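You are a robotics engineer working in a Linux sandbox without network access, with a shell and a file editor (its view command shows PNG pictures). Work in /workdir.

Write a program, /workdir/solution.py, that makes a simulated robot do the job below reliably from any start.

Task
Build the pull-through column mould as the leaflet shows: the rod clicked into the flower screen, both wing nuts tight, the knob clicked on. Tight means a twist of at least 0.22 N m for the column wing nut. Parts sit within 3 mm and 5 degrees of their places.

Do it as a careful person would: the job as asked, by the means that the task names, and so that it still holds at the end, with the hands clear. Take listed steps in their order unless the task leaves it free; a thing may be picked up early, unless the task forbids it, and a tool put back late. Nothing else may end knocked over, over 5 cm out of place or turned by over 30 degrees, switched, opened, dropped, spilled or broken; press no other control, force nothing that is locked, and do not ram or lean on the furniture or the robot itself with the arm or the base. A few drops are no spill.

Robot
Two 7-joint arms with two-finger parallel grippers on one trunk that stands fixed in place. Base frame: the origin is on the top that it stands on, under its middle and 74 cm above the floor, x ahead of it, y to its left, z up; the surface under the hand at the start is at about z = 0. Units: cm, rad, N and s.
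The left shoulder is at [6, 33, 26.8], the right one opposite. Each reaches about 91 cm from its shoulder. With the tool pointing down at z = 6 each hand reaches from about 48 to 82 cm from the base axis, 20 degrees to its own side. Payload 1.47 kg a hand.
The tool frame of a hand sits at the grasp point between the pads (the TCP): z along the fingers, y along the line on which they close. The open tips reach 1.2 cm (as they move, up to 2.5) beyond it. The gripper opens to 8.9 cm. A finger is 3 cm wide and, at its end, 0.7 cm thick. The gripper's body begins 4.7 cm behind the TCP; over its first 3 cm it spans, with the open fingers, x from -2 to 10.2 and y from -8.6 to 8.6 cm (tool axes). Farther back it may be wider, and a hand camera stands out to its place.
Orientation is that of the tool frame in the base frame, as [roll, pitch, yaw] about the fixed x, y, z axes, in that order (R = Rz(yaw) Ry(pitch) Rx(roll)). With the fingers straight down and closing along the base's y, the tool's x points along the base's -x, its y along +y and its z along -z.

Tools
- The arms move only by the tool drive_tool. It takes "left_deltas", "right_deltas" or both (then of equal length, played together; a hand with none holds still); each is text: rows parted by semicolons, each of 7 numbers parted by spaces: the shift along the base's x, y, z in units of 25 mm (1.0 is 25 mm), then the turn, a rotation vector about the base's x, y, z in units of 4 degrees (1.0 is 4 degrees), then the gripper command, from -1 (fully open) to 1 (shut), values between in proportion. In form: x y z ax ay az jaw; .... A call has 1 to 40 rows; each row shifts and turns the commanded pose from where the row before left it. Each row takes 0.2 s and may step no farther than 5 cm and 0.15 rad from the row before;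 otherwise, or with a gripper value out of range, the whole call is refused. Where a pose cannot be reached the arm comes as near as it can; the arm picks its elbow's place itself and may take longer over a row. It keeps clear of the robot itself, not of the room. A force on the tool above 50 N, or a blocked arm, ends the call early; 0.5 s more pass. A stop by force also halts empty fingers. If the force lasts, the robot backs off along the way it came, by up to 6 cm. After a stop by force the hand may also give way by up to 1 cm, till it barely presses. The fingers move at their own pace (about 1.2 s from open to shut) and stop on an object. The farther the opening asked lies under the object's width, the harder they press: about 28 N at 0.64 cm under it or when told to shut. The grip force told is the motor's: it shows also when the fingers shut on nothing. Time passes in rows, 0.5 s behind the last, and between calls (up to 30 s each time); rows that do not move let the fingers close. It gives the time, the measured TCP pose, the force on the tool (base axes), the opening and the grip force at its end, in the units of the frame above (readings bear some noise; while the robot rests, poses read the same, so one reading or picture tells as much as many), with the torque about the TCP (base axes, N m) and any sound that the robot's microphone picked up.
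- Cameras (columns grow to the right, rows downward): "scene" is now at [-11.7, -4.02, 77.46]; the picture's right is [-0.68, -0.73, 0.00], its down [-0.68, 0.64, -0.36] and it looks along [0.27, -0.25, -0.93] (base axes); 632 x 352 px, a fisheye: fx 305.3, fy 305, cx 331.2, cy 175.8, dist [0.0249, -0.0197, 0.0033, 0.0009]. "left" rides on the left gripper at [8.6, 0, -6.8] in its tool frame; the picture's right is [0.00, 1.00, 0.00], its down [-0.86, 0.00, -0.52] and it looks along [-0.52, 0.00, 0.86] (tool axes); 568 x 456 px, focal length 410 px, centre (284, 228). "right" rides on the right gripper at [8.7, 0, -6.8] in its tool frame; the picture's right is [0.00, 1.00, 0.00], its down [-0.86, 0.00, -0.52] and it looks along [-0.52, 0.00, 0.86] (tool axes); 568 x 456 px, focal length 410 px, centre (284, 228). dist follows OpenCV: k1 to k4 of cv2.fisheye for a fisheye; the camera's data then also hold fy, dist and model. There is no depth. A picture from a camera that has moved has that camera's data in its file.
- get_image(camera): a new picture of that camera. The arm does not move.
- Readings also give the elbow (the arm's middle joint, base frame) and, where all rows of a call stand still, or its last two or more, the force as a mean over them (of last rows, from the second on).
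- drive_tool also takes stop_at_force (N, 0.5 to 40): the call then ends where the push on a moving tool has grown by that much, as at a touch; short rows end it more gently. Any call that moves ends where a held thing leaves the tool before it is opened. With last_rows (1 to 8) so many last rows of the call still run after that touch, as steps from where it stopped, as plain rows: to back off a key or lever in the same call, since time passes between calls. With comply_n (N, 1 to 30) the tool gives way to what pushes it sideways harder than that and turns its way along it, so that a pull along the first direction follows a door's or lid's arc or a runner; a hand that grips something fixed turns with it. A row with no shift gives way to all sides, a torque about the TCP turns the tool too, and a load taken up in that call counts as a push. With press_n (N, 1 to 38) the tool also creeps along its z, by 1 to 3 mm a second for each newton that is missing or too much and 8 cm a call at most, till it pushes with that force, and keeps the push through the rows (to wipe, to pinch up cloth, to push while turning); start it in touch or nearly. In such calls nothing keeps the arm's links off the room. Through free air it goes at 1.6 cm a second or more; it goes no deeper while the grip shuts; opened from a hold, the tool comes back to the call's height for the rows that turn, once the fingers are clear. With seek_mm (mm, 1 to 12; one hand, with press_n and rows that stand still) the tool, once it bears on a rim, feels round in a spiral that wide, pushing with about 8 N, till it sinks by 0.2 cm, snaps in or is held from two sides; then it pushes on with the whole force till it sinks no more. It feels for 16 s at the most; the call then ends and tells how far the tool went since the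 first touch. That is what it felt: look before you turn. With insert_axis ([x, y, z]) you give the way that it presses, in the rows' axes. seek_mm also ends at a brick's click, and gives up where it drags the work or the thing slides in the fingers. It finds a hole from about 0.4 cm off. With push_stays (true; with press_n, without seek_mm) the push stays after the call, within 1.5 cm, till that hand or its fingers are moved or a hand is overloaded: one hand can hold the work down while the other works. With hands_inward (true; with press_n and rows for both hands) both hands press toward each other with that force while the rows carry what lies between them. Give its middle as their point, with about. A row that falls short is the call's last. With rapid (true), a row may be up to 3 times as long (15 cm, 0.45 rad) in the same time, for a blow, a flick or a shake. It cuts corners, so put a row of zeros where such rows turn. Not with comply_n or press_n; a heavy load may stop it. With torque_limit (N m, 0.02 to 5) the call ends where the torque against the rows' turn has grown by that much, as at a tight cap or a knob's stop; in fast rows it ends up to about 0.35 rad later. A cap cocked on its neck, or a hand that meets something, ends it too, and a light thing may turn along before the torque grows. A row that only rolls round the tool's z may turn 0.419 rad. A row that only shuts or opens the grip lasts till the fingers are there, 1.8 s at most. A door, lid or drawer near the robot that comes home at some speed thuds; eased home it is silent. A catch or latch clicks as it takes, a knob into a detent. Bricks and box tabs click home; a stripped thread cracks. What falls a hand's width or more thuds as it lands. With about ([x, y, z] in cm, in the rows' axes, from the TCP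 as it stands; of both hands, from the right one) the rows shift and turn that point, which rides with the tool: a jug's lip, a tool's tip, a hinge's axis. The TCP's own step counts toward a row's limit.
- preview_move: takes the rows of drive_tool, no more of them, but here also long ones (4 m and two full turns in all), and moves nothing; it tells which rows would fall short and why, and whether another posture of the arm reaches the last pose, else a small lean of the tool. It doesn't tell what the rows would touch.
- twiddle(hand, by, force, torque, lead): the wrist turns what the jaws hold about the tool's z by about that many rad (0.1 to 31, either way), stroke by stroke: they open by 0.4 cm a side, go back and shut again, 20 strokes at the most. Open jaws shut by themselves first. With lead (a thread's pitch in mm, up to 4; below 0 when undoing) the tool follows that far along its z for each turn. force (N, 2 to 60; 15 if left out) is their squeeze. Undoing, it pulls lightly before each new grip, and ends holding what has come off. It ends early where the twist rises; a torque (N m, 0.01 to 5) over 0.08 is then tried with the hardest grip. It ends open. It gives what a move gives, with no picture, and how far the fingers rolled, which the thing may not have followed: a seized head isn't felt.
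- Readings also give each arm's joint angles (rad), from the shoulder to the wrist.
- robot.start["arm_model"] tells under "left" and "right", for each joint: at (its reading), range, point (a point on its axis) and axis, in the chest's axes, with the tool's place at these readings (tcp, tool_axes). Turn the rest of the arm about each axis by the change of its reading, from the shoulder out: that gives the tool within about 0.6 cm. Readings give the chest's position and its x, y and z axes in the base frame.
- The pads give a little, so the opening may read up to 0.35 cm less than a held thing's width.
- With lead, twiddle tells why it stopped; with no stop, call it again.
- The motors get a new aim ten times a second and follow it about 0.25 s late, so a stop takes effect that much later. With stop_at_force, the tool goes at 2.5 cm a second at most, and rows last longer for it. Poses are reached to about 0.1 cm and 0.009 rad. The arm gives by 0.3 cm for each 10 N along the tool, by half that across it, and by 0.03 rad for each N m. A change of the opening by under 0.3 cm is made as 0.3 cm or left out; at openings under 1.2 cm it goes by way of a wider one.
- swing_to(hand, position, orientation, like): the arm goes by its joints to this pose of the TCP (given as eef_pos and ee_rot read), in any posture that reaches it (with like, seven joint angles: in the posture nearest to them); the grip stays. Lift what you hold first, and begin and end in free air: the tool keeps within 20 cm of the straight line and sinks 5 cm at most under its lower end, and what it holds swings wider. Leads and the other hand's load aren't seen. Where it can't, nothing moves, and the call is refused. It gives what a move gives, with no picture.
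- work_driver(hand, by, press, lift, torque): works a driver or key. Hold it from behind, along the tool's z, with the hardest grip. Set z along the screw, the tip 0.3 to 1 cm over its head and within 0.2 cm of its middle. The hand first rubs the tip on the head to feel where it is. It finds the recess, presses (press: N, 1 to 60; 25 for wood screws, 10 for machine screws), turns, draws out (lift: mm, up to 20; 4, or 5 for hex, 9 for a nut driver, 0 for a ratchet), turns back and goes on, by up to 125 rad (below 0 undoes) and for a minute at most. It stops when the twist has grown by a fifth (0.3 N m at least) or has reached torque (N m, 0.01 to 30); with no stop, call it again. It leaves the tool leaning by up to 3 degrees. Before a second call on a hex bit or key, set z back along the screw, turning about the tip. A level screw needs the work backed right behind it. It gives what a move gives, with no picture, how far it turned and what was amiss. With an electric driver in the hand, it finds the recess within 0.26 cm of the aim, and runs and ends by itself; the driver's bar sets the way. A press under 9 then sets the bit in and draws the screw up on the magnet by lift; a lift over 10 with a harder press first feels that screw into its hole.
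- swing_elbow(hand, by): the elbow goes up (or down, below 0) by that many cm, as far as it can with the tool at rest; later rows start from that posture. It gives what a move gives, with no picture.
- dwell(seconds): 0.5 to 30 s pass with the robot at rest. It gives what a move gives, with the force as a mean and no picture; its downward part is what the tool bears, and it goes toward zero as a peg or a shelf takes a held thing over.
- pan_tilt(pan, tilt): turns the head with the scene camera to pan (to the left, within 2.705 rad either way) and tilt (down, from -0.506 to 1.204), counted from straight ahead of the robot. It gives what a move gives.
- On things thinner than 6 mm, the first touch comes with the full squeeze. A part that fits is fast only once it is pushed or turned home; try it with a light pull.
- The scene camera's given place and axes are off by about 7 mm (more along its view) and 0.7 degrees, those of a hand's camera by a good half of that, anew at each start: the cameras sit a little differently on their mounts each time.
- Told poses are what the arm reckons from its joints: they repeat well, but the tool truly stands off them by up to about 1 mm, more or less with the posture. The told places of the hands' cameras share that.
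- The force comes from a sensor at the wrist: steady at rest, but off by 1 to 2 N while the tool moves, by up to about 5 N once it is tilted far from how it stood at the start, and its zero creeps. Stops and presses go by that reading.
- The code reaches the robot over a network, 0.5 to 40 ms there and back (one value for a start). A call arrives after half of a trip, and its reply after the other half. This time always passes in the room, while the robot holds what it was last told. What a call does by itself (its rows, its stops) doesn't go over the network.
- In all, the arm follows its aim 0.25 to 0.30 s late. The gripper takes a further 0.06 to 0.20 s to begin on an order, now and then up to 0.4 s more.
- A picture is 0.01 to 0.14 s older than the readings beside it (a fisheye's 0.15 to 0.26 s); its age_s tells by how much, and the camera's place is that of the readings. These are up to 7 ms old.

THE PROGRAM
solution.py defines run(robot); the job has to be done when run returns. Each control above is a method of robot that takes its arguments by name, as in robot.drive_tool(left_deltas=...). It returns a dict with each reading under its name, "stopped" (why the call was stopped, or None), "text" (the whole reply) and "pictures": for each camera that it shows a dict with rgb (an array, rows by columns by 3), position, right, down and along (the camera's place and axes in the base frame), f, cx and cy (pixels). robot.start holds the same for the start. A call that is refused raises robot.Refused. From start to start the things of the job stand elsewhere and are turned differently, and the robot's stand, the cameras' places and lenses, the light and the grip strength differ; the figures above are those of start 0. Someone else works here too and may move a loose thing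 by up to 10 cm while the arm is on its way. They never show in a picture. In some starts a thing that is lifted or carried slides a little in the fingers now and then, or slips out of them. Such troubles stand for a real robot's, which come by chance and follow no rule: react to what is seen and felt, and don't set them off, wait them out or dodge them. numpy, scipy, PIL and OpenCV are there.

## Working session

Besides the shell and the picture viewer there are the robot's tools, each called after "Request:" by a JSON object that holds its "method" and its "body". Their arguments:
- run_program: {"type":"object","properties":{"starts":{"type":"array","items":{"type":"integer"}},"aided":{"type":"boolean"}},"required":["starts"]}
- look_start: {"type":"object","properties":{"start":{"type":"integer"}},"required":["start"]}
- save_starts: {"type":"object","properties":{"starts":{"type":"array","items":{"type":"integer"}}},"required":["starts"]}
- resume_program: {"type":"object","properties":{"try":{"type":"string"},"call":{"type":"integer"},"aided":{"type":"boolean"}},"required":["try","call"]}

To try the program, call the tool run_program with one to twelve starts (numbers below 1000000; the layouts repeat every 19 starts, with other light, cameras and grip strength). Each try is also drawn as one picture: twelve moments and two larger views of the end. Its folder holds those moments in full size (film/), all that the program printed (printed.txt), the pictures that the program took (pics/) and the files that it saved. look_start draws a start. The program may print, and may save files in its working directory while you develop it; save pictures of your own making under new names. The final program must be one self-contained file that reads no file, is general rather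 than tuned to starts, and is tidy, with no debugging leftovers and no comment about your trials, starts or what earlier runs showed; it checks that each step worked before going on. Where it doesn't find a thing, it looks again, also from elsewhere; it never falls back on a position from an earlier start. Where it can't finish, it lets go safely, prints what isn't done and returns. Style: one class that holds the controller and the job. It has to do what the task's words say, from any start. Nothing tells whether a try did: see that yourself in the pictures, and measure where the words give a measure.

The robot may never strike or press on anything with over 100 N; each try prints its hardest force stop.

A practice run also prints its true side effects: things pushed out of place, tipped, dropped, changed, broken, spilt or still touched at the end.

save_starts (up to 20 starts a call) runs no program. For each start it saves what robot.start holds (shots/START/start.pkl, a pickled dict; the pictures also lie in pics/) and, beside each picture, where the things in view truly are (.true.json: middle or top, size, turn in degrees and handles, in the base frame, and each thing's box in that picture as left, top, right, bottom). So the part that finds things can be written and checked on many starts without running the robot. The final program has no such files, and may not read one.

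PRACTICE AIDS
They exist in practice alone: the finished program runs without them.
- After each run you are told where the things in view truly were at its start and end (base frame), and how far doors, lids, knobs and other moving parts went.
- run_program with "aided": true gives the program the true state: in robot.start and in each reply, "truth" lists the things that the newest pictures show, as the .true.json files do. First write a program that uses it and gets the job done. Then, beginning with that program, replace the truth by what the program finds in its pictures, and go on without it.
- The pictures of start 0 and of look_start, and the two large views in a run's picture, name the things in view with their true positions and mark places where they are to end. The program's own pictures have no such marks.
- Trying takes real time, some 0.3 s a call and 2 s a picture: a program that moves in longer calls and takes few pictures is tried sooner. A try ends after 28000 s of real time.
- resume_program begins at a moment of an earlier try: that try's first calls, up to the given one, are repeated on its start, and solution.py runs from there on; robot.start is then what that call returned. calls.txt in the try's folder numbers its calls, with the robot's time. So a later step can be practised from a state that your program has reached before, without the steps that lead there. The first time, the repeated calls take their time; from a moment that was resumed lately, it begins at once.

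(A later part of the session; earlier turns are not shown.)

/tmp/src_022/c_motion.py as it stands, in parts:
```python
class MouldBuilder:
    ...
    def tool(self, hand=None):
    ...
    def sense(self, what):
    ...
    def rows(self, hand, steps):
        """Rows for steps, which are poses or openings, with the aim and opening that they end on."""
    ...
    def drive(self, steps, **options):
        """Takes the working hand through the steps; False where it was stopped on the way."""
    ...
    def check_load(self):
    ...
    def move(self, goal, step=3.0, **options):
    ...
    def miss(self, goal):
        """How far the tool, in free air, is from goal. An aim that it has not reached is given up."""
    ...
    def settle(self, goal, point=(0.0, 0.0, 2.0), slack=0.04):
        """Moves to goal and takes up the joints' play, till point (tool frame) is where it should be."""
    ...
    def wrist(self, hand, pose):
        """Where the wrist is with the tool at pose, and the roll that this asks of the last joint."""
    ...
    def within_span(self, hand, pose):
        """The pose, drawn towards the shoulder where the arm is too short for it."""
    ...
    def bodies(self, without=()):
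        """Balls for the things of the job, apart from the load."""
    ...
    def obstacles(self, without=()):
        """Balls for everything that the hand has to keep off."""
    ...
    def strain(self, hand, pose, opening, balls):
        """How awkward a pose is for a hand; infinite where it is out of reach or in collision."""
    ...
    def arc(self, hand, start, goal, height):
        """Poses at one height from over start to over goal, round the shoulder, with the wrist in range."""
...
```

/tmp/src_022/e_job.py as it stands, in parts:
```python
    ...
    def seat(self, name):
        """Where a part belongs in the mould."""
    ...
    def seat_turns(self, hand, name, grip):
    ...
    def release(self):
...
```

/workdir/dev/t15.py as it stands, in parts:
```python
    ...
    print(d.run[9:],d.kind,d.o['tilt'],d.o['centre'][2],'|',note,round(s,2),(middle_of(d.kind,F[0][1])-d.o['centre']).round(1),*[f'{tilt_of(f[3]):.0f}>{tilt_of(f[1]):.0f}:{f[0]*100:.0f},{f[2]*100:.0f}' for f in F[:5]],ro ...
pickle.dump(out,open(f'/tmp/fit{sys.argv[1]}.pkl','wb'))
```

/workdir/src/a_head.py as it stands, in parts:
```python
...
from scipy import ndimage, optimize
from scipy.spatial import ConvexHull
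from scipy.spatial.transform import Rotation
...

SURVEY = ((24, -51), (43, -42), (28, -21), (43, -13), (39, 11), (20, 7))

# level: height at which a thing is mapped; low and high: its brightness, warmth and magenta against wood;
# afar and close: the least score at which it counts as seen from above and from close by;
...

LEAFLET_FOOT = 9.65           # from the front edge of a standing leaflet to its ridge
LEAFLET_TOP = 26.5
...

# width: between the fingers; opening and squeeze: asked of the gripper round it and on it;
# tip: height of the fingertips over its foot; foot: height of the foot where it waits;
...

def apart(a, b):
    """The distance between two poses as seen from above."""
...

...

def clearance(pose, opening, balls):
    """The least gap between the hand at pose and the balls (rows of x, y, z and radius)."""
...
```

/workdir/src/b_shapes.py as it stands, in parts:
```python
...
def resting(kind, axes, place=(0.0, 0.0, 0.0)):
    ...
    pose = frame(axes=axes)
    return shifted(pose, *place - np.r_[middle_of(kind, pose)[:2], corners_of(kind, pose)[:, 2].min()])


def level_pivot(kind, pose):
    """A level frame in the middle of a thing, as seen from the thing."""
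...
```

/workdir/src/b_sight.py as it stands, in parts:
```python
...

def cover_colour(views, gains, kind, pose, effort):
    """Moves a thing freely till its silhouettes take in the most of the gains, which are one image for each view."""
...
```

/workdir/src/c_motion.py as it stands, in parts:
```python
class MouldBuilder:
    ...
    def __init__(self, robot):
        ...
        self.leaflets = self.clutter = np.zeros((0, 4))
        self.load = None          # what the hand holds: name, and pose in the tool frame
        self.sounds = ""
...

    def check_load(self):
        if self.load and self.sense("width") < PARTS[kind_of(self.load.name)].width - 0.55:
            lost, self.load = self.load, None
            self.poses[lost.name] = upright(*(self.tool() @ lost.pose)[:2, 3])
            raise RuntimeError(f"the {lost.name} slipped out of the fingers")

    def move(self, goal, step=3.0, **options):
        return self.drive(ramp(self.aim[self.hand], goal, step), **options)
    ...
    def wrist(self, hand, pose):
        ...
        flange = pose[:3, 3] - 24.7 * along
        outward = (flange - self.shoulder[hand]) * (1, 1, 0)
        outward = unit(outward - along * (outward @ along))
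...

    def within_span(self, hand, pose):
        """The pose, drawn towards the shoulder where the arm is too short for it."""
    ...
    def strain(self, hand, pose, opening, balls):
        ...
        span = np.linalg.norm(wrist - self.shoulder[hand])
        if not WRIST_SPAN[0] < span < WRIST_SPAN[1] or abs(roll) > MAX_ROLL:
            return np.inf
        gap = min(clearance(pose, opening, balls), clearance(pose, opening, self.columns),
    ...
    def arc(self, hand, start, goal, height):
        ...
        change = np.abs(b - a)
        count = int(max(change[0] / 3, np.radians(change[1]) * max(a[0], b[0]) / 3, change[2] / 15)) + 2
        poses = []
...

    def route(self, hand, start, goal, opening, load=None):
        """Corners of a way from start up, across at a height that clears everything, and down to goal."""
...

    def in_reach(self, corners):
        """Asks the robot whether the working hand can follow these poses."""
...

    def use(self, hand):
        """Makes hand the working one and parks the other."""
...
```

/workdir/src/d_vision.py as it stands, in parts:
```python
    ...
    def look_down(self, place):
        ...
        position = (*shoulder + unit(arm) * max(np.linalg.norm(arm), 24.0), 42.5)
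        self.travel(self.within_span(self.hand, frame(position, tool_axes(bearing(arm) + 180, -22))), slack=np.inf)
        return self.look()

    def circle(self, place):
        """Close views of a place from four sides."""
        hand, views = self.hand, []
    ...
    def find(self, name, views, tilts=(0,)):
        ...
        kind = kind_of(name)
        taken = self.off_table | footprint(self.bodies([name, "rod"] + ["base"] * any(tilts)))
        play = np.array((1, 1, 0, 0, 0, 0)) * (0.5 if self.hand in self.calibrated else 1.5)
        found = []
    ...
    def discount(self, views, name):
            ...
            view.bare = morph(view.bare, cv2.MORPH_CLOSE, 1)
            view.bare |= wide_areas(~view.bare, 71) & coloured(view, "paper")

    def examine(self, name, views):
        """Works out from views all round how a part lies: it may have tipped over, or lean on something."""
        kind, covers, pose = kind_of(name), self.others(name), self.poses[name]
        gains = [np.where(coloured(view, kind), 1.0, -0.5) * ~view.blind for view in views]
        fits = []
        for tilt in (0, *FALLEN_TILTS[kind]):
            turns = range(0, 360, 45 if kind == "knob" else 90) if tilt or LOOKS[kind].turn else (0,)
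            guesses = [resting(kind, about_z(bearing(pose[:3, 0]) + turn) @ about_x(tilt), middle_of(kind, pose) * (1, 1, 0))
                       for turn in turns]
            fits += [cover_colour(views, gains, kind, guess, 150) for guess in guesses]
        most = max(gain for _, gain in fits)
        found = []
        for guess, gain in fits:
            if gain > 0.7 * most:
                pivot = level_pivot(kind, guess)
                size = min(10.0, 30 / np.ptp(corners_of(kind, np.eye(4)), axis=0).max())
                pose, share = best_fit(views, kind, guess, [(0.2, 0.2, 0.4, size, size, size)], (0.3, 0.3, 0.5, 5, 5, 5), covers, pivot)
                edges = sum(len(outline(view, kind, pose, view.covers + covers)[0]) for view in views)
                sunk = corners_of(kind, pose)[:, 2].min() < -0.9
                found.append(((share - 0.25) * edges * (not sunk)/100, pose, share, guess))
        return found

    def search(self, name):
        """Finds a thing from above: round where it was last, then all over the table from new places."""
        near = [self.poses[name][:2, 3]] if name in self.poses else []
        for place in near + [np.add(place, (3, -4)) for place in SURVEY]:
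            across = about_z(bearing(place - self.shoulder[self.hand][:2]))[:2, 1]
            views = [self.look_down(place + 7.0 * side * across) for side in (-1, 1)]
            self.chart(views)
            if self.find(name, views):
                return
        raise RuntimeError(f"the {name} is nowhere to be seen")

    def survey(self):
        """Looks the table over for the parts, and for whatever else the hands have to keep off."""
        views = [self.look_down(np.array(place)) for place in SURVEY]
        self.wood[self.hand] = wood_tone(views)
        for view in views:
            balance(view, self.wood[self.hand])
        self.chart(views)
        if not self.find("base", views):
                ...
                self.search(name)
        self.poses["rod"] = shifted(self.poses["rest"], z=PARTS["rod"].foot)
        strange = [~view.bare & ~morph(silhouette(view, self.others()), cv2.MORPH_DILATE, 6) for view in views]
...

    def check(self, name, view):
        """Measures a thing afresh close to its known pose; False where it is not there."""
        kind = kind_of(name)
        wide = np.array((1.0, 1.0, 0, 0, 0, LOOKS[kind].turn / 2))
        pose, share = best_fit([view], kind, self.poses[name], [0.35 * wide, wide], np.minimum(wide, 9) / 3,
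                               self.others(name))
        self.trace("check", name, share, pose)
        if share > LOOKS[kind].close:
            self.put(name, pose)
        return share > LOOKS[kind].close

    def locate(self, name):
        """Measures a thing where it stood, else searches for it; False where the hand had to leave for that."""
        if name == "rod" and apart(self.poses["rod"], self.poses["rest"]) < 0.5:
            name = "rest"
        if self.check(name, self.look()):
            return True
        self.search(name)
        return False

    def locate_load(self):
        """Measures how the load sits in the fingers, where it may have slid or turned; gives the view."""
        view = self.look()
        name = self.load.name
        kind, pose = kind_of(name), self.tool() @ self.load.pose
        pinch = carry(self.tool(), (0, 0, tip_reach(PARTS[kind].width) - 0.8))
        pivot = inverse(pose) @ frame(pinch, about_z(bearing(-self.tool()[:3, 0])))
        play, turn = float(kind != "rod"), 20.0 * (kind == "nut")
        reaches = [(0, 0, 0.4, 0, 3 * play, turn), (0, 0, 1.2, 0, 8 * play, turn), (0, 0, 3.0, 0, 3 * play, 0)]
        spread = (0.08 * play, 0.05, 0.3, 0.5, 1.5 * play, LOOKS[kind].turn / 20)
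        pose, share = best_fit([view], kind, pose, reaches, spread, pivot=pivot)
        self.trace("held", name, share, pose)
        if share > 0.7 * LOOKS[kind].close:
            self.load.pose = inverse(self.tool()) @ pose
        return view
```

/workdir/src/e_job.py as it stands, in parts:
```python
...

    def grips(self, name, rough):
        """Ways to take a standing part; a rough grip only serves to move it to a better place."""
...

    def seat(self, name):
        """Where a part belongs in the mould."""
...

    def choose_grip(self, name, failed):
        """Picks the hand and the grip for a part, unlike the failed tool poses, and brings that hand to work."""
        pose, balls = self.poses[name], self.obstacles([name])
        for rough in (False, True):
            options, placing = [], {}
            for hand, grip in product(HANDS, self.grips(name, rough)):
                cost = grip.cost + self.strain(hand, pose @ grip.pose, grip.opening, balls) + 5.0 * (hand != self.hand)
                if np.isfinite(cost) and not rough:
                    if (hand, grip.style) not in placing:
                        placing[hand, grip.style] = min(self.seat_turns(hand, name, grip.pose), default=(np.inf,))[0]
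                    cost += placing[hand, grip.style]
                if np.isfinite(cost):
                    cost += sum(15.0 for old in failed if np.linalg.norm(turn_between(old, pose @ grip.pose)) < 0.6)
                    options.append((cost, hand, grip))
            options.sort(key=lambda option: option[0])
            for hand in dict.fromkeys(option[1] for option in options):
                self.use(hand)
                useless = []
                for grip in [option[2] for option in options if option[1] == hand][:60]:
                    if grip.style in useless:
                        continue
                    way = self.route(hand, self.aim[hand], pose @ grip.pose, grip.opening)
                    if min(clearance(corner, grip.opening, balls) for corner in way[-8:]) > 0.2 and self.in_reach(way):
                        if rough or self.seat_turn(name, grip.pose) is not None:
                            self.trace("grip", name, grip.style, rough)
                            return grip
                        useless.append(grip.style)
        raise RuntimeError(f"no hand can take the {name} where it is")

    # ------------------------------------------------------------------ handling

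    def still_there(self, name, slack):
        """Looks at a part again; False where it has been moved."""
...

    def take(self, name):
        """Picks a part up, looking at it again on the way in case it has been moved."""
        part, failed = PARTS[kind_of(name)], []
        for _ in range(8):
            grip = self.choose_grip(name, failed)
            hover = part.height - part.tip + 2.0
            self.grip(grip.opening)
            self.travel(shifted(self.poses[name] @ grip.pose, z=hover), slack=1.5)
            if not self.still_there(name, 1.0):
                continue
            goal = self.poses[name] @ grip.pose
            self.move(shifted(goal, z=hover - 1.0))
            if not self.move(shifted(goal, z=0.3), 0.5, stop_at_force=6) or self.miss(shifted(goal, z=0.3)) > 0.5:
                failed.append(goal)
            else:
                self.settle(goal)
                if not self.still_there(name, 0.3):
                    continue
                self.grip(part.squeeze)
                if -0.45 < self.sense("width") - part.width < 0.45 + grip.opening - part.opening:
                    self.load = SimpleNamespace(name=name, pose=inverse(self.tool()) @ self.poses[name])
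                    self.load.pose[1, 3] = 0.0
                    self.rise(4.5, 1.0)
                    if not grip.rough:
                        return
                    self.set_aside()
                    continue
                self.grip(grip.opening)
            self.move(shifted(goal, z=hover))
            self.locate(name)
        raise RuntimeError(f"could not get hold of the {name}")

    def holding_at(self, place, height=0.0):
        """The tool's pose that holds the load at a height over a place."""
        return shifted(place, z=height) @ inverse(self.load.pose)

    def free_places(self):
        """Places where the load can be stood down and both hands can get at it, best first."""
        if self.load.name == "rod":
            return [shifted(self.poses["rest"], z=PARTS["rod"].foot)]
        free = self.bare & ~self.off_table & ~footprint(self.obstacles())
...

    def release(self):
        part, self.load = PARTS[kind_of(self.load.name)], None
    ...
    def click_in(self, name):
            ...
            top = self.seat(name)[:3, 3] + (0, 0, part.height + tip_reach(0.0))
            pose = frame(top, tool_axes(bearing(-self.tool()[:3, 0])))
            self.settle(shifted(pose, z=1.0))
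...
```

```bash
cd /workdir && cat > dev/ed.py <<'EOF'
A='/workdir/src/a_head.py'; S='/workdir/src/b_sight.py'; H='/workdir/src/b_shapes.py'; V='/workdir/src/d_vision.py'; C='/workdir/src/c_motion.py'; J='/workdir/src/e_job.py'
def sub(f,a,b,n=1):
    s=open(f).read(); assert s.count(a)>=1,(f,a)
    if n==1: assert s.count(a)==1,('many',f,a)
    open(f,'w').write(s.replace(a,b))
def between(f,a,b,new):
    s=open(f).read(); i=s.index(a); j=s.index(b,i+1) if b else len(s); open(f,'w').write(s[:i]+new+s[j:])
EOF
cd dev && python3 - <<'EOF'
from ed import *
between(A,'# width: between','STEPS =','''# width: between the fingers; opening: of the gripper round it; tip: height of the fingertips over its foot;
# seat: height of the foot in the mould; entry: where it first meets the mould; over: from where it is lowered
# straight down; fallen: the tilts at which it can lie; holds: where along its length it may be taken then.
PARTS = table_of(
    ("radius", "height", "width", "opening", "tip", "seat", "entry", "over", "fallen", "holds"),
    plug=(3.1, 2.05, 4.9, 7.0, 0.7, 1.4, 1.9, 14.5, (170,), (0,)),
    screen=(2.4, 2.2, 1.6, 3.6, 0.7, 3.1, 3.5, 14.5, (131,), (0,)),
    rod=(0.4, 17.0, 0.8, 3.2, 13.4, 3.9, 5.3, 6.8, (90,), (1, 4, 6.5, -2)),
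    tube=(2.9, 12.0, 5.8, 7.6, 9.0, 1.8, 3.9, 22.3, (90,), (3, 4.5, 1)),
    bar=(1.1, 1.2, 2.2, 4.0, 0.25, 13.8, 20.8, 22.3, (90,), (0, -3, 3, -6, 6)),
    nut=(1.9, 2.0, 1.6, 3.6, 0.25, 15.6, 17.0, 18.5, (90, 180), (0,)),
    knob=(1.35, 2.8, 2.7, 4.6, 0.5, 19.5, 20.8, 22.3, (88,), (0,)))
ROD_IN_REST = 0.5             # height of its foot
TUBE_LEANS = (-25, 25, -35)   # so that the top of the rod passes the palm
# Where a fallen part may be pinched, best first: across the pad, and back from its tip.
PAD_SPOTS = ((0, 1.5), (0, 0.8), (-0.7, 0.7), (0.7, 0.7), (-1.1, 0.4), (1.1, 0.4), (0, 0.26))
# Where a part is tried, one after the other, when it does not go down: ahead of the hand, and across.
PROBES = [(0, 0)] + [(r * np.cos(a), r * np.sin(a)) for r in (0.17, 0.36, 0.55) for a in np.radians((0, 180, 60, 240, 120, 300))]
''')
between(A,'# level: height','LEAFLET_FOOT','''
def table_of(columns, **rows):
    return {kind: SimpleNamespace(**dict(zip(columns, row))) for kind, row in rows.items()}


# level: height at which a thing is mapped; low and high: its brightness, warmth and magenta against wood;
# afar and close: the least score at which it counts as seen from above and from close by;
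# turn: how far its turn may be misjudged at first (0 where it is round).
LOOKS = table_of(
    ("level", "low", "high", "afar", "close", "turn"),
    base=(1.2, (-9, -9, -0.1), (-0.25, -0.2, 0.2), 0.25, 0.25, 10),
    plug=(1.0, (-9, -0.2, 0.4), (9, 0.48, 9), 0.30, 0.38, 0),
    screen=(0.4, (-9, -9, -9), (9, 0.0, -0.17), 0.25, 0.42, 0),
    knob=(1.5, (-9, 0.42, 0.25), (9, 9, 9), 0.20, 0.40, 0),
    bar=(1.0, (-0.5, -9, -0.05), (9, -0.19, 0.15), 0.33, 0.36, 10),
    rest=(0.4, (-9, -9, -0.1), (-0.5, -0.15, 0.2), 0.31, 0.35, 0),
    rod=(0.4, (-1.2, -9, -0.4), (9, 9, 0.15), 0.15, 0.35, 0),
    tube=(6.0, (-0.8, -0.7, -0.08), (0.5, 0.15, 0.08), 0.16, 0.25, 0),
    nut=(1.2, (-1.2, -9, -0.05), (9, -0.13, 0.15), 0.15, 0.40, 90),
    paper=(0.0, (-9, -0.42, -0.05), (9, -0.1, 0.15)))

''')
sub(A,'SURVEY = ((24, -51), (43, -42), (28, -21), (43, -13), (39, 11), (20, 7))\n','''SURVEY = ((24, -51), (43, -42), (28, -21), (43, -13), (39, 11), (20, 7))
COMMON_GROUND = (32, 0, 0)    # both hands get at things there
''')
sub(A,'def apart(','''def heading_of(tool):
    """The bearing towards which the hand camera looks."""
    return bearing(tool[:3, 1]) - 90


def apart(''')
sub(A,'def clearance(','''def hand_points(opening):
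    """Points all over the hand, in the tool frame."""
    boxes = hand_boxes(opening)
    mix = np.array(list(product((0, 0.5, 1), repeat=3)))[:, None]
    points = (boxes[:, 0:6:2] * mix + boxes[:, 1:6:2] * (1 - mix)).reshape(-1, 3)
    return np.vstack([points, points * (1, -1, 1)])


def over_table(pose, opening):
    """How far the hand could sink; all but its pads have to keep a margin."""
    points = hand_points(opening)
    return np.min(carry(pose, points)[:, 2] - 0.4 * (points[:, 2] < 0))


def clearance(''')
sub(A,'import ConvexHull','import ConvexHull, distance')
sub(H,'def level_pivot(','''def settled(kind, pose):
    """A measured pose, made to rest flat on the table where it nearly does; a round part gets a level x axis."""
    tilt, hinge = tilt_of(pose), unit(np.cross((0, 0, 1), pose[:3, 2]))
    if not LOOKS[kind].turn:
        pose = frame(pose[:3, 3], about_z(bearing(hinge)) @ about_x(tilt))
    excess = min((tilt - flat for flat in (0, *PARTS[kind].fallen)), key=abs)
    flat = resting(kind, rotation(-hinge * np.radians(excess)) @ pose[:3, :3], middle_of(kind, pose))
    return flat if np.abs(corners_of(kind, flat) - corners_of(kind, pose)).max() < 0.75 else pose


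def turned_over(kind, pose):
    return pose @ frame((0, 0, PARTS[kind].height), about_x(180))


def stand_up(kind, grip, opening):
    """The most upright pose in which a hand with this grip can put a part on the table, or drop it from just over it."""
    hinge = unit(np.cross((0, 0, 1), grip[:3, 2]))
    for tilt in range(0, 180, 5):
        pose = resting(kind, rotation(hinge * np.radians(tilt)))
        if tilt_of(pose @ grip) > 89 and over_table(pose @ grip, opening) > -1.0:
            break
    return pose


def level_pivot(''')
sub(H,'*place - np.r_[middle_of(kind, pose)[:2], corners_of(kind, pose)[:, 2].min()])','*(place - middle_of(kind, pose))[:2], -corners_of(kind, pose)[:, 2].min())')
between(S,'def cover_colour',None,'''def cover_colour(views, gains, kind, pose):
    """Moves a thing freely till its silhouettes take in the most of the gains, which are one image for each view."""
    pivot = level_pivot(kind, pose)

    def moved(change):
        return pose @ pivot @ nudge(change * (1, 1, 1, 20, 20, 20)) @ inverse(pivot)

    def loss(change):
        return -sum(gain[silhouette(view, [(kind, moved(change))])].sum() for view, gain in zip(views, gains))

    found = optimize.minimize(loss, np.zeros(6), method="Nelder-Mead", bounds=[(-4, 4)] * 6,
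                              options={"initial_simplex": np.eye(7, 6, -1), "maxfev": 200})
    return moved(found.x), -found.fun


def free_fit(views, kind, pose, covers):
    """Fits a part in any attitude near a pose, first to its colour and then to as many edges as it can explain."""
    gains = [np.where(coloured(view, kind), 1.0, -0.5) * ~view.blind for view in views]
    guesses = [resting(kind, about_z(bearing(pose[:3, 0]) + turn) @ about_x(tilt), middle_of(kind, pose))
               for tilt in (0, *PARTS[kind].fallen) for turn in range(0, 360 if tilt else 180, 45 if kind == "knob" else 90)]
    rough = [cover_colour(views, gains, kind, guess) for guess in guesses]
    enough = 0.7 * max(gain for _, gain in rough)
    swing = 30 / max(3.0, np.ptp(corners_of(kind, np.eye(4)), axis=0).max())
    fits = []
    for guess in [pose] + [guess for guess, gain in rough if gain > enough]:
        fit, share = best_fit(views, kind, guess, [(0.2, 0.2, 0.4, swing, swing, swing)], (0.3, 0.3, 0.5, 5, 5, 5),
                              covers, level_pivot(kind, guess))
        edges = sum(len(outline(view, kind, fit, view.covers + covers)[0]) for view in views)
        fits.append(((share - 0.25) * edges, fit, share))
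    return max(fits, key=lambda fit: fit[0])[1:]


def warmth(views, point):
    pixels = [project(view, point) for view in views]
    return sum(lookup(view.tones, pixel)[1] for view, pixel in zip(views, pixels) if shows(view, pixel))

''')

# ---------------- motion
sub(C,"self.load = None          # what the hand holds: name, and pose in the tool frame","self.load = None          # what the hand holds: name, width, and pose in the tool frame")
between(C,'    def check_load','    def move(','''    def check_load(self):
        if self.load and self.sense("width") < self.load.width - 0.55:
            lost, self.load = self.load, None
            self.poses[lost.name] = upright(*self.tool()[:2, 3])
            raise RuntimeError(f"the {lost.name} slipped out of the fingers")

''')
between(C,'        outward = (flange','    def within_span','''        forearm = unit((flange - self.shoulder[hand]) * (1, 1, 0)) - (0, 0, 1.1 * (1 + along[2]))
        outward = unit(forearm - along * (forearm @ along))
        return flange - 7.6 * outward, -bearing(outward @ pose[:3, :2])

''')
sub(C,'''        if not WRIST_SPAN[0] < span < WRIST_SPAN[1] or abs(roll) > MAX_ROLL:
''','''        stretched = pose[:2, 2] @ unit(pose[:2, 3] - self.shoulder[hand][:2]) > 0.72
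        if not WRIST_SPAN[0] < span < WRIST_SPAN[1] or abs(roll) > MAX_ROLL or stretched:
''')
sub(C,'change[2] / 15)) + 2','change[2] / 15, *change[3:] * 6)) + 2')
between(C,'    def route(','    def in_reach','''    def safe_height(self, hand, pose, points, balls):
        """How high the tool has to be at a pose for points (tool frame) to pass over the table and the balls."""
        points = carry(pose, points)
        balls = balls[distance.cdist([pose[:2, 3]], balls[:, :2])[0] < 8 + np.linalg.norm(points[:, :2] - pose[:2, 3], axis=1).max()]
        below = distance.cdist(points[:, :2], balls[:, :2]) < balls[:, 3] + 2.5
        tops = np.where(below, balls[:, 2] + balls[:, 3], 2.0).max(1, initial=2.0)
        arm = self.wrist(hand, pose)[0] - self.shoulder[hand]
        cramped = 17.0 ** 2 - arm[:2] @ arm[:2]
        return pose[2, 3] + max(np.max(tops + 2.5 - points[:, 2]), np.sqrt(cramped) - arm[2] if cramped > 0 else -np.inf)

    def route(self, hand, start, goal, opening, load=None):
        """Corners of a way from start up, across and down to goal. A load goes no higher than it has to."""
        balls = self.obstacles([load.name] if load else [])
        level = max(start[2, 3], goal[2, 3], 23.0)
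        across = self.arc(hand, start, goal, level)
        heights = np.array([self.safe_height(hand, pose, hand_points(opening), balls) for pose in across])
        if load:
            body = body_balls(kind_of(load.name))
            points = np.vstack([corners_of(kind_of(load.name), load.pose), carry(load.pose, body[:, :3])])
            balls = np.vstack([balls, (*self.poses["base"][:2, 3], POST_TOP - 5.0, 5.0)])
            level = [self.safe_height(hand, pose, points, balls) for pose in across]
        heights = ndimage.maximum_filter1d(np.maximum(heights, level).clip(max=45.0), 3)
        heights[[0, -1]] = np.maximum(heights[[0, -1]], (start[2, 3], goal[2, 3]))
        heights = np.minimum(np.maximum.accumulate(heights), np.maximum.accumulate(heights[::-1])[::-1])
        corners = [shifted(pose, z=height - pose[2, 3]) for pose, height in zip([start, *across[1:-1], goal], heights)]
        return [self.within_span(hand, pose) for a, b in zip([start] + corners, corners + [goal])
                for pose in ramp(a, b, 6.0, 0.3)] + [goal]

    def travel(self, goal, slack=0.5):
        """Takes the working hand to goal over everything that stands on the table."""
        start = self.aim[self.hand]
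        corners = [start] + self.route(self.hand, start, goal, float(self.sense("width")), self.load)
        steps = [pose for a, b in zip(corners, corners[1:]) if not np.allclose(a, b)
                 for pose in ramp(a, b, 3.0 if self.load else 4.0, 0.14)]
        if not self.drive(steps) or self.miss(goal) > slack:
            raise RuntimeError(f"the {self.hand} hand did not get to {np.round(goal[:3, 3], 1)}")

''')
sub(C,'    def use(self','''    def nearest_hand(self, place):
        return min(HANDS, key=lambda hand: np.linalg.norm(place[:2] - self.shoulder[hand][:2]) + 15.0 * (hand != self.hand))

    def use(self''')

# ---------------- vision
sub(V,'''slack=np.inf)
        return self.look()
''','''slack=np.inf)
        if not self.load and self.opening[self.hand] < FULL_OPENING:
            self.grip(FULL_OPENING)
        return self.look()
''')
sub(V,'''        taken = self.off_table | footprint(self.bodies([name, "rod"] + ["base"] * any(tilts)))
''','''        bodies = self.bodies([name, "rod"] + ["base"] * any(tilts))
        taken = self.off_table | footprint(bodies[bodies[:, 2] < 4.0])
''')
between(V,'    def examine','    def survey','''    def examine(self, name, views):
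        """Circles over a part to see how it lies, for it may have tipped over; False where it is something else."""
        kind = kind_of(name)
        place = middle_of(kind, self.poses[name])
        self.use(self.nearest_hand(place))
        views = views + self.discount(self.circle(place[:2]), name)
        pose, share = free_fit(views, kind, self.poses[name], self.others(name))
        if kind == "rod" and warmth(views, carry(pose, (0, 0, 1))) < warmth(views, carry(pose, (0, 0, 16))):
            pose = turned_over(kind, pose)    # its foot is of brass
        if kind in ("tube", "bar") and pose[2, 2] + 0.2 * pose[:3, 2] @ unit(COMMON_GROUND - place) < 0:
            pose = turned_over(kind, pose)    # either way up will do
        self.poses[name] = settled(kind, pose)
        self.trace("examine", name, share, self.poses[name])
        return share > LOOKS[kind].close

    def rod_in_rest(self, views):
        rod = shifted(self.poses["rest"], z=ROD_IN_REST)
        play = (0.3, 0.3, 0, 0, 0, 0)
        share = best_fit(views, "rod", rod, [play], play, self.others("rod"))[1]
        self.trace("check", "rod", share, rod)
        if share > LOOKS["rod"].close:
            self.poses["rod"] = rod
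        return share > LOOKS["rod"].close

    def search(self, name):
        """Finds a thing from above: round where it was last, then all over the table from new places."""
        fallen = PARTS[kind_of(name)].fallen if name in STEPS else ()
        near = [self.poses[name][:2, 3]] if name in self.poses else []
        for place in near + [np.add(place, (3, -4)) for place in SURVEY]:
            if self.calibrated and not self.load:
                self.use(self.nearest_hand(place))
            across = about_z(bearing(place - self.shoulder[self.hand][:2]))[:2, 1]
            views = [self.look_down(place + 7.0 * side * across) for side in (-1, 1)]
            self.chart(views)
            if name == "rod" and self.rod_in_rest(views):
                return
            if self.find(name, self.discount(views, name), (0, *fallen)) and (not fallen or self.examine(name, views)):
                return
        raise RuntimeError(f"the {name} is nowhere to be seen")

''')
sub(V,'''& coloured(view, "paper")
''','''& coloured(view, "paper")
        return views
''')
sub(V,'z=PARTS["rod"].foot','z=ROD_IN_REST')
between(V,'    def check(',None,'''    def check(self, name, view):
        """Measures a thing afresh close to its known pose; False where it is not there."""
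        kind, askew = kind_of(name), tilt_of(self.poses[name]) > 0.1
        wide = np.array((1.0, 1.0, 0, 0, 0, 5 if askew else LOOKS[kind].turn / 2))
        pose, share = best_fit([view], kind, self.poses[name], [0.35 * wide, wide], np.minimum(wide, 9) / 3,
                               self.others(name), level_pivot(kind, self.poses[name]))
        self.trace("check", name, share, pose)
        there = share > LOOKS[kind].close * (0.6 if askew else 1.0)
        if there:
            self.put(name, pose)
        return there

    def locate(self, name):
        """Measures a thing where it stood, else searches for it; False where the hand had to leave for that."""
        view = self.look()
        if name != "rod" or apart(self.poses["rod"], self.poses["rest"]) > 0.5:
            missing = None if self.check(name, view) else name
        elif self.check("rest", view):
            missing = None if self.rod_in_rest([view]) else "rod"
        else:
            missing = "rest"
        if missing:
            self.search(missing)
        return not missing

    def locate_load(self):
        """Measures how the load sits in the fingers, where it may have slid or turned; gives the view."""
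        view = self.look()
        kind, pose = kind_of(self.load.name), self.tool() @ self.load.pose
        pinch = carry(self.tool(), (0, 0, tip_reach(self.load.width) - 0.8))
        pivot = inverse(pose) @ frame(pinch, about_z(heading_of(self.tool())))
        play, turn = float(kind != "rod"), 20.0 * (kind == "nut")
        reaches = [(0, 0, 0.4, 0, 3 * play, turn), (0, 0, 1.2, 0, 8 * play, turn), (0, 0, 3.0, 0, 3 * play, 0)]
        spread = (0.08 * play, 0.05, 0.3, 0.5, 1.5 * play, LOOKS[kind].turn / 20)
        pose, share = best_fit([view], kind, pose, reaches, spread, pivot=pivot)
        self.trace("held", self.load.name, share, pose)
        if share > 0.7 * LOOKS[kind].close:
            self.load.pose = inverse(self.tool()) @ pose
        return view

''')

# ---------------- job
between(J,'    def grips(','    def seat(','''    def standing_grips(self, name, rough):
        """Ways to take a standing part; a rough grip only serves to move it to a better place."""
        kind = kind_of(name)
        part = PARTS[kind]
        leans = {"tube": TUBE_LEANS, "plug": (0, 10, -10, 18, -18)}.get(kind, (0, 10, -10, 18, -18, 26, -26))
        headings = (0, 180) if kind == "bar" or (kind == "nut" and not rough) else range(0, 360, 15)
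        offsets = (0.0, -3.0, 3.0) if kind == "bar" else (0.0,)
        opening = part.opening + 2.0 * (rough and kind == "nut")
        if rough:
            leans, offsets = (0, 15, 30, 45, -15, -30), (0.0, -3.0, 3.0, -6.5, 6.5) if kind == "bar" else (0.0, 0.8)
        for lean, offset, heading in product(leans, offsets, headings):
            axes = tool_axes(heading, lean)
            tips = about_z(heading) @ (-offset, 0, part.tip + 1.5 * abs(np.sin(np.radians(lean))))
            pose = frame(tips - axes[:, 2] * tip_reach(part.width), axes)
            if over_table(self.poses[name] @ pose, part.width) > 0.1:
                yield SimpleNamespace(pose=pose, width=part.width, opening=opening, rough=rough, style=(lean, offset),
                                      cost=0.3 * (abs(lean) - abs(leans[0])) + (lean > 0) + 2 * abs(offset))

    def fallen_grips(self, name):
        """Rough grips across the widest place of a fallen part; the nearer to upright they can stand it, the better."""
        kind = kind_of(name)
        corners, length = corners_of(kind, np.eye(4)), np.eye(3)[0 if kind == "bar" else 2]
        for side, heading, lean in product((0, 90) if kind == "bar" else (0,), range(0, 360, 90), range(-180, 180, 10)):
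            axes = about_x(side) @ tool_axes(heading, lean)
            _, slant, rise = self.poses[name][2, :3] @ axes
            across = corners @ axes[:, 1]
            width = np.ptp(across)
            if abs(slant) > 0.4 or rise > -0.3 or width > 6.5 or (side and abs(axes[2, 1]) < 0.5):
                continue
            pinch = corners[(across < across.min() + 0.03) | (across > across.max() - 0.03)].mean(0)
            spots = [(0, -0.4)] if side else PAD_SPOTS    # a bar that is laid over has to tip off the lower finger
            for (later, hold), (poorer, (x, depth)) in product(enumerate(PARTS[kind].holds), enumerate(spots)):
                pose = frame(pinch + hold * length + axes @ (-x, 0, depth - tip_reach(width)), axes)
                if over_table(self.poses[name] @ pose, width) > 0.1 and clearance(pose, width + 2.4, body_balls(kind)) > 0.3:
                    stood = stand_up(kind, pose, width + 2.0)
                    leans = 180 - np.array([tilt_of(self.poses[name] @ pose), tilt_of(stood @ pose)])
                    cost = np.sum((leans / 30) ** 2) + 0.15 * tilt_of(stood) * PARTS[kind].height + later + poorer
                    yield SimpleNamespace(pose=pose, width=width, opening=width + 2.4, rough=True, style=(lean, hold, x, depth),
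                                          cost=cost + leans[0] * (kind == "rod"))

''')
between(J,'    def choose_grip','    # ------------------------------------------------------------------ handling','''    def choose_grip(self, name, failed):
        """Picks the hand and the grip for a part, unlike the failed tool poses, and brings that hand to work."""
        pose, balls = self.poses[name], self.obstacles([name])
        standing = [self.standing_grips(name, rough) for rough in (False, True) if tilt_of(pose) < 25]
        for grips in standing + [self.fallen_grips(name)]:
            options, placing = [], {}
            for grip, hand in product(grips, HANDS):
                cost = grip.cost + self.strain(hand, pose @ grip.pose, grip.opening, balls) + 5.0 * (hand != self.hand)
                if np.isfinite(cost) and not grip.rough:
                    if (hand, grip.style) not in placing:
                        placing[hand, grip.style] = min(self.seat_turns(hand, name, grip.pose), default=(np.inf,))[0]
                    cost += placing[hand, grip.style]
                if np.isfinite(cost):
                    cost += sum(15.0 for old in failed if np.linalg.norm(turn_between(old, pose @ grip.pose)) < 0.6)
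                    options.append((cost, hand, grip))
            options.sort(key=lambda option: option[0])
            for hand in dict.fromkeys(option[1] for option in options):
                self.use(hand)
                useless = []
                for grip in [option[2] for option in options if option[1] == hand][:60]:
                    if grip.style in useless:
                        continue
                    way = self.route(hand, self.aim[hand], pose @ grip.pose, grip.opening)
                    descent = [shifted(pose @ grip.pose, z=height) for height in range(2, 24, 2)]
                    if min(clearance(corner, grip.opening, balls) for corner in way[-5:] + descent) > 0.2 and self.in_reach(way):
                        if grip.rough or self.seat_turn(name, grip.pose) is not None:
                            self.trace("grip", name, grip.style, grip.rough)
                            return grip
                        useless.append(grip.style)
        raise RuntimeError(f"no hand can take the {name} where it is")

''')
between(J,'    def take(','    def release(','''    def take(self, name):
        """Picks a part up, looking at it again on the way in case it has been moved."""
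        failed = []
        for _ in range(10):
            grip = self.choose_grip(name, failed)
            goal = self.poses[name] @ grip.pose
            hover = corners_of(kind_of(name), self.poses[name])[:, 2].max() + 2.0 - over_table(goal, grip.width)
            self.grip(grip.opening)
            self.travel(shifted(goal, z=hover), slack=1.5)
            if not self.still_there(name, 1.0):
                continue
            goal = self.poses[name] @ grip.pose
            self.move(shifted(goal, z=hover - 1.0))
            if not self.move(shifted(goal, z=0.3), 0.5, stop_at_force=6) or self.miss(shifted(goal, z=0.3)) > 0.5:
                failed.append(goal)
            else:
                self.settle(goal)
                if not self.still_there(name, 0.6 if grip.rough else 0.3):
                    continue
                if self.close_on(name, grip):
                    self.rise(4.5, 1.0)
                    if not grip.rough:
                        return
                    self.set_aside()
                    continue
            self.move(shifted(goal, z=hover))
            self.search(name)
        raise RuntimeError(f"could not get hold of the {name}")

    def close_on(self, name, grip):
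        """Shuts the fingers on a part; False, with the fingers open again, where they do not find its width."""
        self.grip(grip.width - 1.0 if grip.width > 3.0 else 0.0)
        if not grip.width - 0.45 < self.sense("width") < max(grip.width + 0.45, grip.opening - 1.7):
            self.grip(grip.opening)
            return False
        pose = inverse(self.tool()) @ self.poses[name]
        self.load = SimpleNamespace(name=name, width=grip.width, pose=shifted(pose, y=-middle_of(kind_of(name), pose)[1]))
        return True

    def holding_at(self, place, height=0.0):
        """The tool's pose that holds the load at a height over a place."""
        return shifted(place, z=height) @ inverse(self.load.pose)

    def feel_down(self, place, probe, near, slack):
        """Lowers the load from near over a place, shifted by a probe; False, and up again, where it stops short."""
        aim = shifted(place, *about_z(heading_of(self.tool()))[:, :2] @ probe)
        self.settle(self.holding_at(aim, near), self.load.pose[:3, 3])
        for force in (5, 9):
            self.move(self.holding_at(aim, -0.6), 0.2, stop_at_force=force)
            gap = (self.tool() @ self.load.pose)[2, 3] - place[2, 3]
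            self.trace("gap", self.load.name, gap)
            if gap < slack:
                return True
        self.move(self.holding_at(aim, max(near, gap) + 0.7), 0.5)
        return False

    def free_places(self):
        """Places where the load can be stood down and both hands can get at it, best first."""
        free = self.bare & ~self.off_table & ~footprint(self.obstacles())
        room = np.minimum(ndimage.distance_transform_edt(free) * CELL, 10.0)[::12, ::12].ravel()
        places = TABLE[::12, ::12].reshape(-1, 3)
        cost = 0.05 * np.linalg.norm(places - self.tool()[:3, 3], axis=1) - room
        cost += 0.1 * np.linalg.norm(places - COMMON_GROUND, axis=1)
        rest = [carry(self.poses["rest"], (0, 0, ROD_IN_REST))] * (self.load.name == "rod")
        return rest + list(places[cost.argsort()[:40]])

    def set_aside(self):
        """Puts the load down on a free place, as upright as the grip allows, and sees how it has come to stand."""
        name, hand = self.load.name, self.hand
        balls, opening = self.obstacles(), min(FULL_OPENING, self.sense("width") + 2.0)
        self.locate_load()
        stood = stand_up(kind_of(name), inverse(self.load.pose), opening)
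        stood = shifted(stood, z=max(0.0, -over_table(self.holding_at(stood), opening)))
        for free in self.free_places():
            cost, turn = min((self.strain(hand, self.holding_at(upright(*free, turn) @ stood), opening, balls), turn)
                             for turn in range(0, 360, 15))
            place = upright(*free, turn) @ stood
            if np.isfinite(cost) and self.in_reach(self.route(hand, self.aim[hand], self.holding_at(place), opening, self.load)):
                self.travel(self.holding_at(place, 5.0), slack=1.5)
                self.locate_load()
                if any(self.feel_down(place, probe, 3.8, 1.5) for probe in PROBES[:None if free[2] else 1]):
                    break
        else:
            raise RuntimeError(f"there is no room to put the {name} down")
        self.load, self.poses[name] = None, place
        self.grip(opening)
        self.move(self.aim[hand] @ frame((0, 0, -2.0)), 1.0)
        self.rise(corners_of(kind_of(name), place)[:, 2].max() + 4.5 - self.tool()[2, 3])
        if tilt_of(self.tool()) < 145:
            self.search(name)
        else:
            self.locate(name)

    def bring_over(self):
        """Carries the load to just over its seat; gives the turn with which it is to go on."""
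        name = self.load.name
        part = PARTS[kind_of(name)]
        for _ in range(3):
            self.locate_load()
            turn = self.seat_turn(name, inverse(self.load.pose))
            if turn is None:
                break
            above = self.holding_at(spun(self.seat(name), turn), part.over - part.seat + 2.5)
            self.travel(self.within_span(self.hand, above), slack=1.5)
            if self.check("base", self.locate_load()):
                self.move(self.holding_at(spun(self.seat(name), turn), part.over - part.seat))
                return turn
            self.search("base")
        raise RuntimeError(f"the {self.hand} hand cannot bring the {name} to the mould")

    def insert(self):
        """Lowers the load into the mould till it is felt to stand on its seat."""
        name = self.load.name
        part = PARTS[kind_of(name)]
        turn, near = self.bring_over(), part.entry - part.seat + 0.5
        self.move(self.holding_at(spun(self.seat(name), turn), near + 0.7), 0.5, stop_at_force=6)
        for probe in PROBES:
            self.check("base", self.locate_load())
            self.poses[name] = spun(self.seat(name), turn)
            if self.feel_down(self.poses[name], probe, near, 0.25):
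                return
        raise RuntimeError(f"the {name} does not go down onto its seat")

''')
sub(J,'tool_axes(bearing(-self.tool()[:3, 0]))','tool_axes(heading_of(self.tool()))')
EOF
cd /workdir; dev/build.sh dev/z_log.py; cat > dev/t17.py <<'EOF'
# offline: fallen grips on the drop data
from t14 import *
from fake import Fake
class P(M):
    def use(s,h): s.hand=h
    def in_reach(s,w): return True
    def circle(s,p): return s.close
FITS={}
for d in drops():
    if sys.argv[2:] and not any(a in d.run+d.name for a in sys.argv[2:]): continue
    m=setup(d); m.__class__=P; V=d.views(); t=time.time(); m.close=V[2:]; m.discount(V,d.name)
    ok=m.find(d.name,V[:2],(0,*PARTS[d.kind].fallen)) or m.find(d.name,V[2:],(0,*PARTS[d.kind].fallen))
    ok=ok and m.examine(d.name,V[:2]); m.hand='right'
    if not ok: print(d.run[9:],d.kind,'not found'); continue
    p=m.poses[d.name]; out=f"{d.run[9:]} {d.kind} {d.o['tilt']} {d.o['centre']} {tilt_of(p):.0f} {(middle_of(d.kind,p)-d.o['centre']).round(1)} {m.tr[-1][2]:.2f} |"; t=time.time()
    FITS[d.run,tuple(d.o['centre'])]=p
    try:
        g=m.choose_grip(d.name,[]); st=stand_up(d.kind,g.pose,g.width+2)
        out+=f" {m.hand[0]} {'R'*g.rough} {g.style} w{g.width:.1f} pick {180-tilt_of(p@g.pose):.0f} put {180-tilt_of(st@g.pose):.0f} res {tilt_of(st):.0f}"
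    except RuntimeError as e: out+=' NONE'
    print(out,round(time.time()-t),'s')
pickle.dump(FITS,open(f'/tmp/fit{sys.argv[1]}.pkl','wb'))
EOF
cd dev && export OMP_NUM_THREADS=1 OPENBLAS_NUM_THREADS=1 && (python3 t17.py 1 start1 start2 > /tmp/o1 & python3 t17.py 2 start3 > /tmp/o2; wait; sort -k2,2 -s /tmp/o1 /tmp/o2)
```

```text
19 bar 0 [42.9, -39.5, 0.6] 0 [-0.   0.1  0. ] 0.70 | r  (0, 0.0) w2.2 pick 0 put 0 res 0 0 s
20 bar 180 [33.3, -39.0, 0.6] 0 [ 0. -0.  0.] 0.67 | r  (0, 0.0) w2.2 pick 0 put 0 res 0 0 s
24 bar 180 [23.8, -8.3, 0.6] 0 [ 0.1 -0.2  0. ] 0.65 | r  (0, -3.0) w2.2 pick 0 put 0 res 0 0 s
26 bar 0 [23.5, -43.8, 0.6] 0 [0.1 0.1 0. ] 0.69 | r  (0, 0.0) w2.2 pick 0 put 0 res 0 0 s
31 bar 166 [31.2, -25.8, 2.1] 12 [0.1 0.  0. ] 0.74 | l R (0, -6.5) w2.2 pick 12 put 0 res 0 0 s
34 bar 0 [23.0, -12.9, 0.6] 0 [-0.  0.  0.] 0.72 | r  (0, 0.0) w2.2 pick 0 put 0 res 0 0 s
36 bar 5 [40.2, -29.5, 2.3] 8 [ 0.1 -0.1  0. ] 0.79 | r  (-10, -3.0) w2.2 pick 16 put 10 res 0 0 s
37 bar 90 [28.1, -13.7, 1.1] 90 [ 0.1 -0.   0. ] 0.71 | r R (-170, -3, 0, -0.4) w1.2 pick 10 put 60 res 30 0 s
19 knob 0 [51.2, -22.1, 1.4] 0 [-0.  0.  0.] 0.82 | r  (-26, 0.0) w2.7 pick 26 put 26 res 0 0 s
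20 knob 89 [46.9, -10.8, 1.3] 88 [ 0. -0.  0.] 0.59 | r R (-70, 0, 0, 0.8) w2.7 pick 18 put 70 res 0 0 s
24 knob 87 [51.9, -41.6, 1.3] 88 [-0.1 -0.   0. ] 0.51 | r R (40, 0, -0.7, 0.7) w2.7 pick 48 put 40 res 0 0 s
26 knob 111 [42.4, -15.4, 3.0] 110 [0.1 0.  0. ] 0.60 | NONE 0 s
31 knob 89 [42.1, -13.3, 1.3] 88 [0.1 0.  0. ] 0.60 | r R (-70, 0, 0, 0.8) w2.7 pick 18 put 70 res 0 0 s
36 knob 87 [8.6, -18.1, 1.3] 88 [0.  0.1 0. ] 0.60 | r R (100, 0, 0, 0.8) w2.7 pick 12 put 45 res 55 0 s
37 knob 87 [23.4, -29.6, 1.3] 88 [ 0. -0.  0.] 0.58 | r R (-50, 0, 0.7, 0.7) w2.7 pick 38 put 50 res 0 0 s
19 nut 90 [51.7, -33.1, 0.8] 90 [ 0.   0.1 -0. ] 0.58 | NONE 0 s
19 nut 90 [23.3, -25.4, 0.8] 90 [-0.1  0.1 -0. ] 0.62 | r R (-60, 0, 1.1, 0.4) w3.7 pick 30 put 60 res 0 0 s
20 nut 90 [31.1, 0.4, 0.8] 90 [ 0.1  0.  -0. ] 0.59 | NONE 0 s
20 nut 90 [18.4, -43.4, 0.8] 82 [13.5 40.2 -0.7] 0.42 | NONE 0 s
24 nut 0 [33.6, 0.3, 1.0] 0 [-0.  -0.1  0. ] 0.52 | r  (26, 0.0) w1.6 pick 26 put 26 res 0 0 s
24 nut 0 [25.1, -41.4, 1.0] 0 [-0.2  0.   0. ] 0.52 | r  (0, 0.0) w1.6 pick 0 put 0 res 0 0 s
26 nut 0 [24.8, -45.1, 1.0] 0 [ 0.1 -0.   0. ] 0.59 | r  (0, 0.0) w1.6 pick 0 put 0 res 0 0 s
26 nut 0 [27.9, -18.6, 1.0] 0 [0.2 0.  0. ] 0.58 | r  (0, 0.0) w1.6 pick 0 put 0 res 0 0 s
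31 nut 90 [43.1, -48.1, 0.8] 90 [ 0.1  0.1 -0. ] 0.60 | NONE 0 s
31 nut 0 [36.8, -46.3, 1.0] 0 [ 0.1 -0.   0. ] 0.58 | r  (0, 0.0) w1.6 pick 0 put 0 res 0 0 s
34 nut 0 [37.5, -36.7, 1.0] 0 [ 0.1 -0.1  0. ] 0.52 | r  (0, 0.0) w1.6 pick 0 put 0 res 0 0 s
34 nut 90 [42.5, -23.4, 2.2] 97 [-0.  -0.1  0.1] 0.65 | r R (-90, 0, -1.1, 0.4) w3.7 pick 7 put 75 res 15 0 s
36 nut 180 [22.7, -34.1, 1.0] 180 [-0.  -0.1  0. ] 0.54 | r R (-140, 0, 0.7, 0.7) w1.6 pick 40 put 65 res 75 0 s
36 nut 75 [37.6, -32.8, 1.0] 90 [ 0.  -0.1  0. ] 0.56 | NONE 0 s
37 nut 90 [39.8, -16.9, 0.8] 90 [ 0.1  0.  -0. ] 0.56 | r R (50, 0, -1.1, 0.4) w3.7 pick 40 put 40 res 10 0 s
37 nut 90 [21.7, -21.7, 0.8] 90 [ 0.1  0.  -0. ] 0.64 | r R (40, 0, -1.1, 0.4) w3.7 pick 50 put 40 res 0 0 s
19 plug 0 [39.1, -19.9, 2.9] 1 [-0.   0.1 -0.1] 0.85 | r  (0, 0.0) w4.9 pick 1 put 0 res 0 0 s
20 plug 20 [35.0, -31.4, 2.0] 20 [-0.   0.  -0.1] 0.79 | r  (0, 0.0) w4.9 pick 20 put 0 res 0 0 s
26 plug 0 [45.8, 2.6, 1.0] 0 [ 0.1  0.  -0.2] 0.83 | r  (0, 0.0) w4.9 pick 0 put 0 res 0 0 s
31 plug 0 [13.2, -7.2, 1.0] 0 [ 0.1  0.  -0.2] 0.82 | r  (0, 0.0) w4.9 pick 0 put 0 res 0 0 s
34 plug 170 [38.1, -1.1, 1.0] 170 [ 0.  -0.   0.2] 0.95 | r R (130, 0, -0.7, 0.7) w6.2 pick 51 put 45 res 85 0 s
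36 plug 171 [46.6, -13.1, 1.0] 170 [ 0.  -0.1  0.2] 0.94 | l R (170, 0, -0.7, 0.7) w6.2 pick 0 put 45 res 125 0 s
19 rod 90 [32.6, -12.6, 0.4] 90 [ 0.1 -0.1 -0. ] 0.60 | NONE 0 s
20 rod 90 [40.4, -1.4, 0.4] 90 [ 0.1 -0.  -0. ] 0.65 | r R (-90, 1, 0, 0.26) w0.8 pick 0 put 90 res 0 0 s
24 rod 90 [45.1, -8.0, 0.4] 90 [-0.1 -0.2 -0. ] 0.60 | r R (-90, 1, 0, 0.26) w0.8 pick 0 put 90 res 0 0 s
26 rod 103 [34.7, -8.9, 2.2] 103 [ 0.1  0.  -0.2] 0.48 | r R (90, 4, -0.7, 0.7) w0.8 pick 13 put 90 res 0 0 s
31 rod 85 [43.2, -24.2, 2.0] 85 [ 0.1 -0.1 -0.1] 0.66 | NONE 0 s
34 rod 90 [37.0, -16.1, 2.3] 90 [ 0.  -0.1 -0.1] 0.60 | r R (90, 6.5, 1.1, 0.4) w0.8 pick 0 put 90 res 0 1 s
36 rod 90 [15.6, -6.1, 0.4] 90 [ 0.2 -0.  -0. ] 0.65 | r R (90, 4, 0, 0.26) w0.8 pick 0 put 90 res 0 0 s
37 rod 90 [30.1, 0.5, 0.4] 90 [ 0.1  0.  -0. ] 0.68 | r R (-90, 4, 0, 0.26) w0.8 pick 0 put 90 res 0 0 s
19 screen 0 [27.6, -12.5, 1.1] 0 [-0.   0.1  0. ] 0.81 | r  (18, 0.0) w1.6 pick 18 put 18 res 0 0 s
20 screen 0 [44.4, -22.2, 1.1] 0 [ 0. -0.  0.] 0.84 | r  (0, 0.0) w1.6 pick 0 put 0 res 0 0 s
26 screen 0 [43.2, -13.3, 2.5] 0 [ 0.2  0.  -0.1] 0.86 | l R (-15, 0.0) w1.6 pick 15 put 15 res 0 0 s
31 screen 0 [29.2, -1.9, 1.1] 0 [0.1 0.1 0. ] 0.81 | r  (0, 0.0) w1.6 pick 0 put 0 res 0 0 s
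34 screen 7 [43.5, -8.3, 1.4] 0 [ 0.  -0.1 -0.3] 0.76 | r  (18, 0.0) w1.6 pick 18 put 18 res 0 0 s
36 screen 131 [48.3, -23.6, 1.3] 131 [ 0.  -0.1  0. ] 0.82 | r R (-120, 0, 1.1, 0.4) w4.8 pick 11 put 65 res 55 0 s
37 screen 131 [6.6, 17.0, 1.3] 131 [0. 0. 0.] 0.79 | l R (-100, 0, 0, 0.8) w4.8 pick 31 put 65 res 35 0 s
19 tube 90 [52.5, 2.1, 2.9] 90 [-0.1  0.  -0. ] 0.46 | r R (50, 3, 0, 1.5) w5.8 pick 40 put 50 res 0 1 s
20 tube 90 [43.5, 21.9, 2.9] 90 [ 0.  0. -0.] 0.48 | NONE 1 s
24 tube 90 [41.0, -26.4, 4.7] 90 [-0.1 -0.1  0. ] 0.52 | r R (-40, 4.5, 0, 0.8) w5.8 pick 50 put 40 res 0 1 s
26 tube 90 [22.2, -7.8, 2.9] 90 [ 0.1  0.1 -0. ] 0.46 | r R (-50, 4.5, 0, 0.8) w5.8 pick 40 put 50 res 0 1 s
31 tube 90 [33.5, -18.2, 2.9] 90 [ 0.1 -0.  -0. ] 0.50 | r R (-90, 3, 0.7, 0.7) w5.8 pick 0 put 90 res 0 1 s
34 tube 90 [32.8, -1.1, 2.9] 90 [ 0.  0. -0.] 0.44 | r R (-50, 3, 0, 1.5) w5.8 pick 40 put 50 res 0 1 s
36 tube 90 [49.5, -11.8, 2.9] 90 [ 0.1 -0.1 -0. ] 0.53 | NONE 1 s
37 tube 0 [22.8, 0.1, 7.4] 0 [ 0.   0.1 -0. ] 0.61 | r  (25, 0.0) w5.8 pick 25 put 25 res 0 0 s
```

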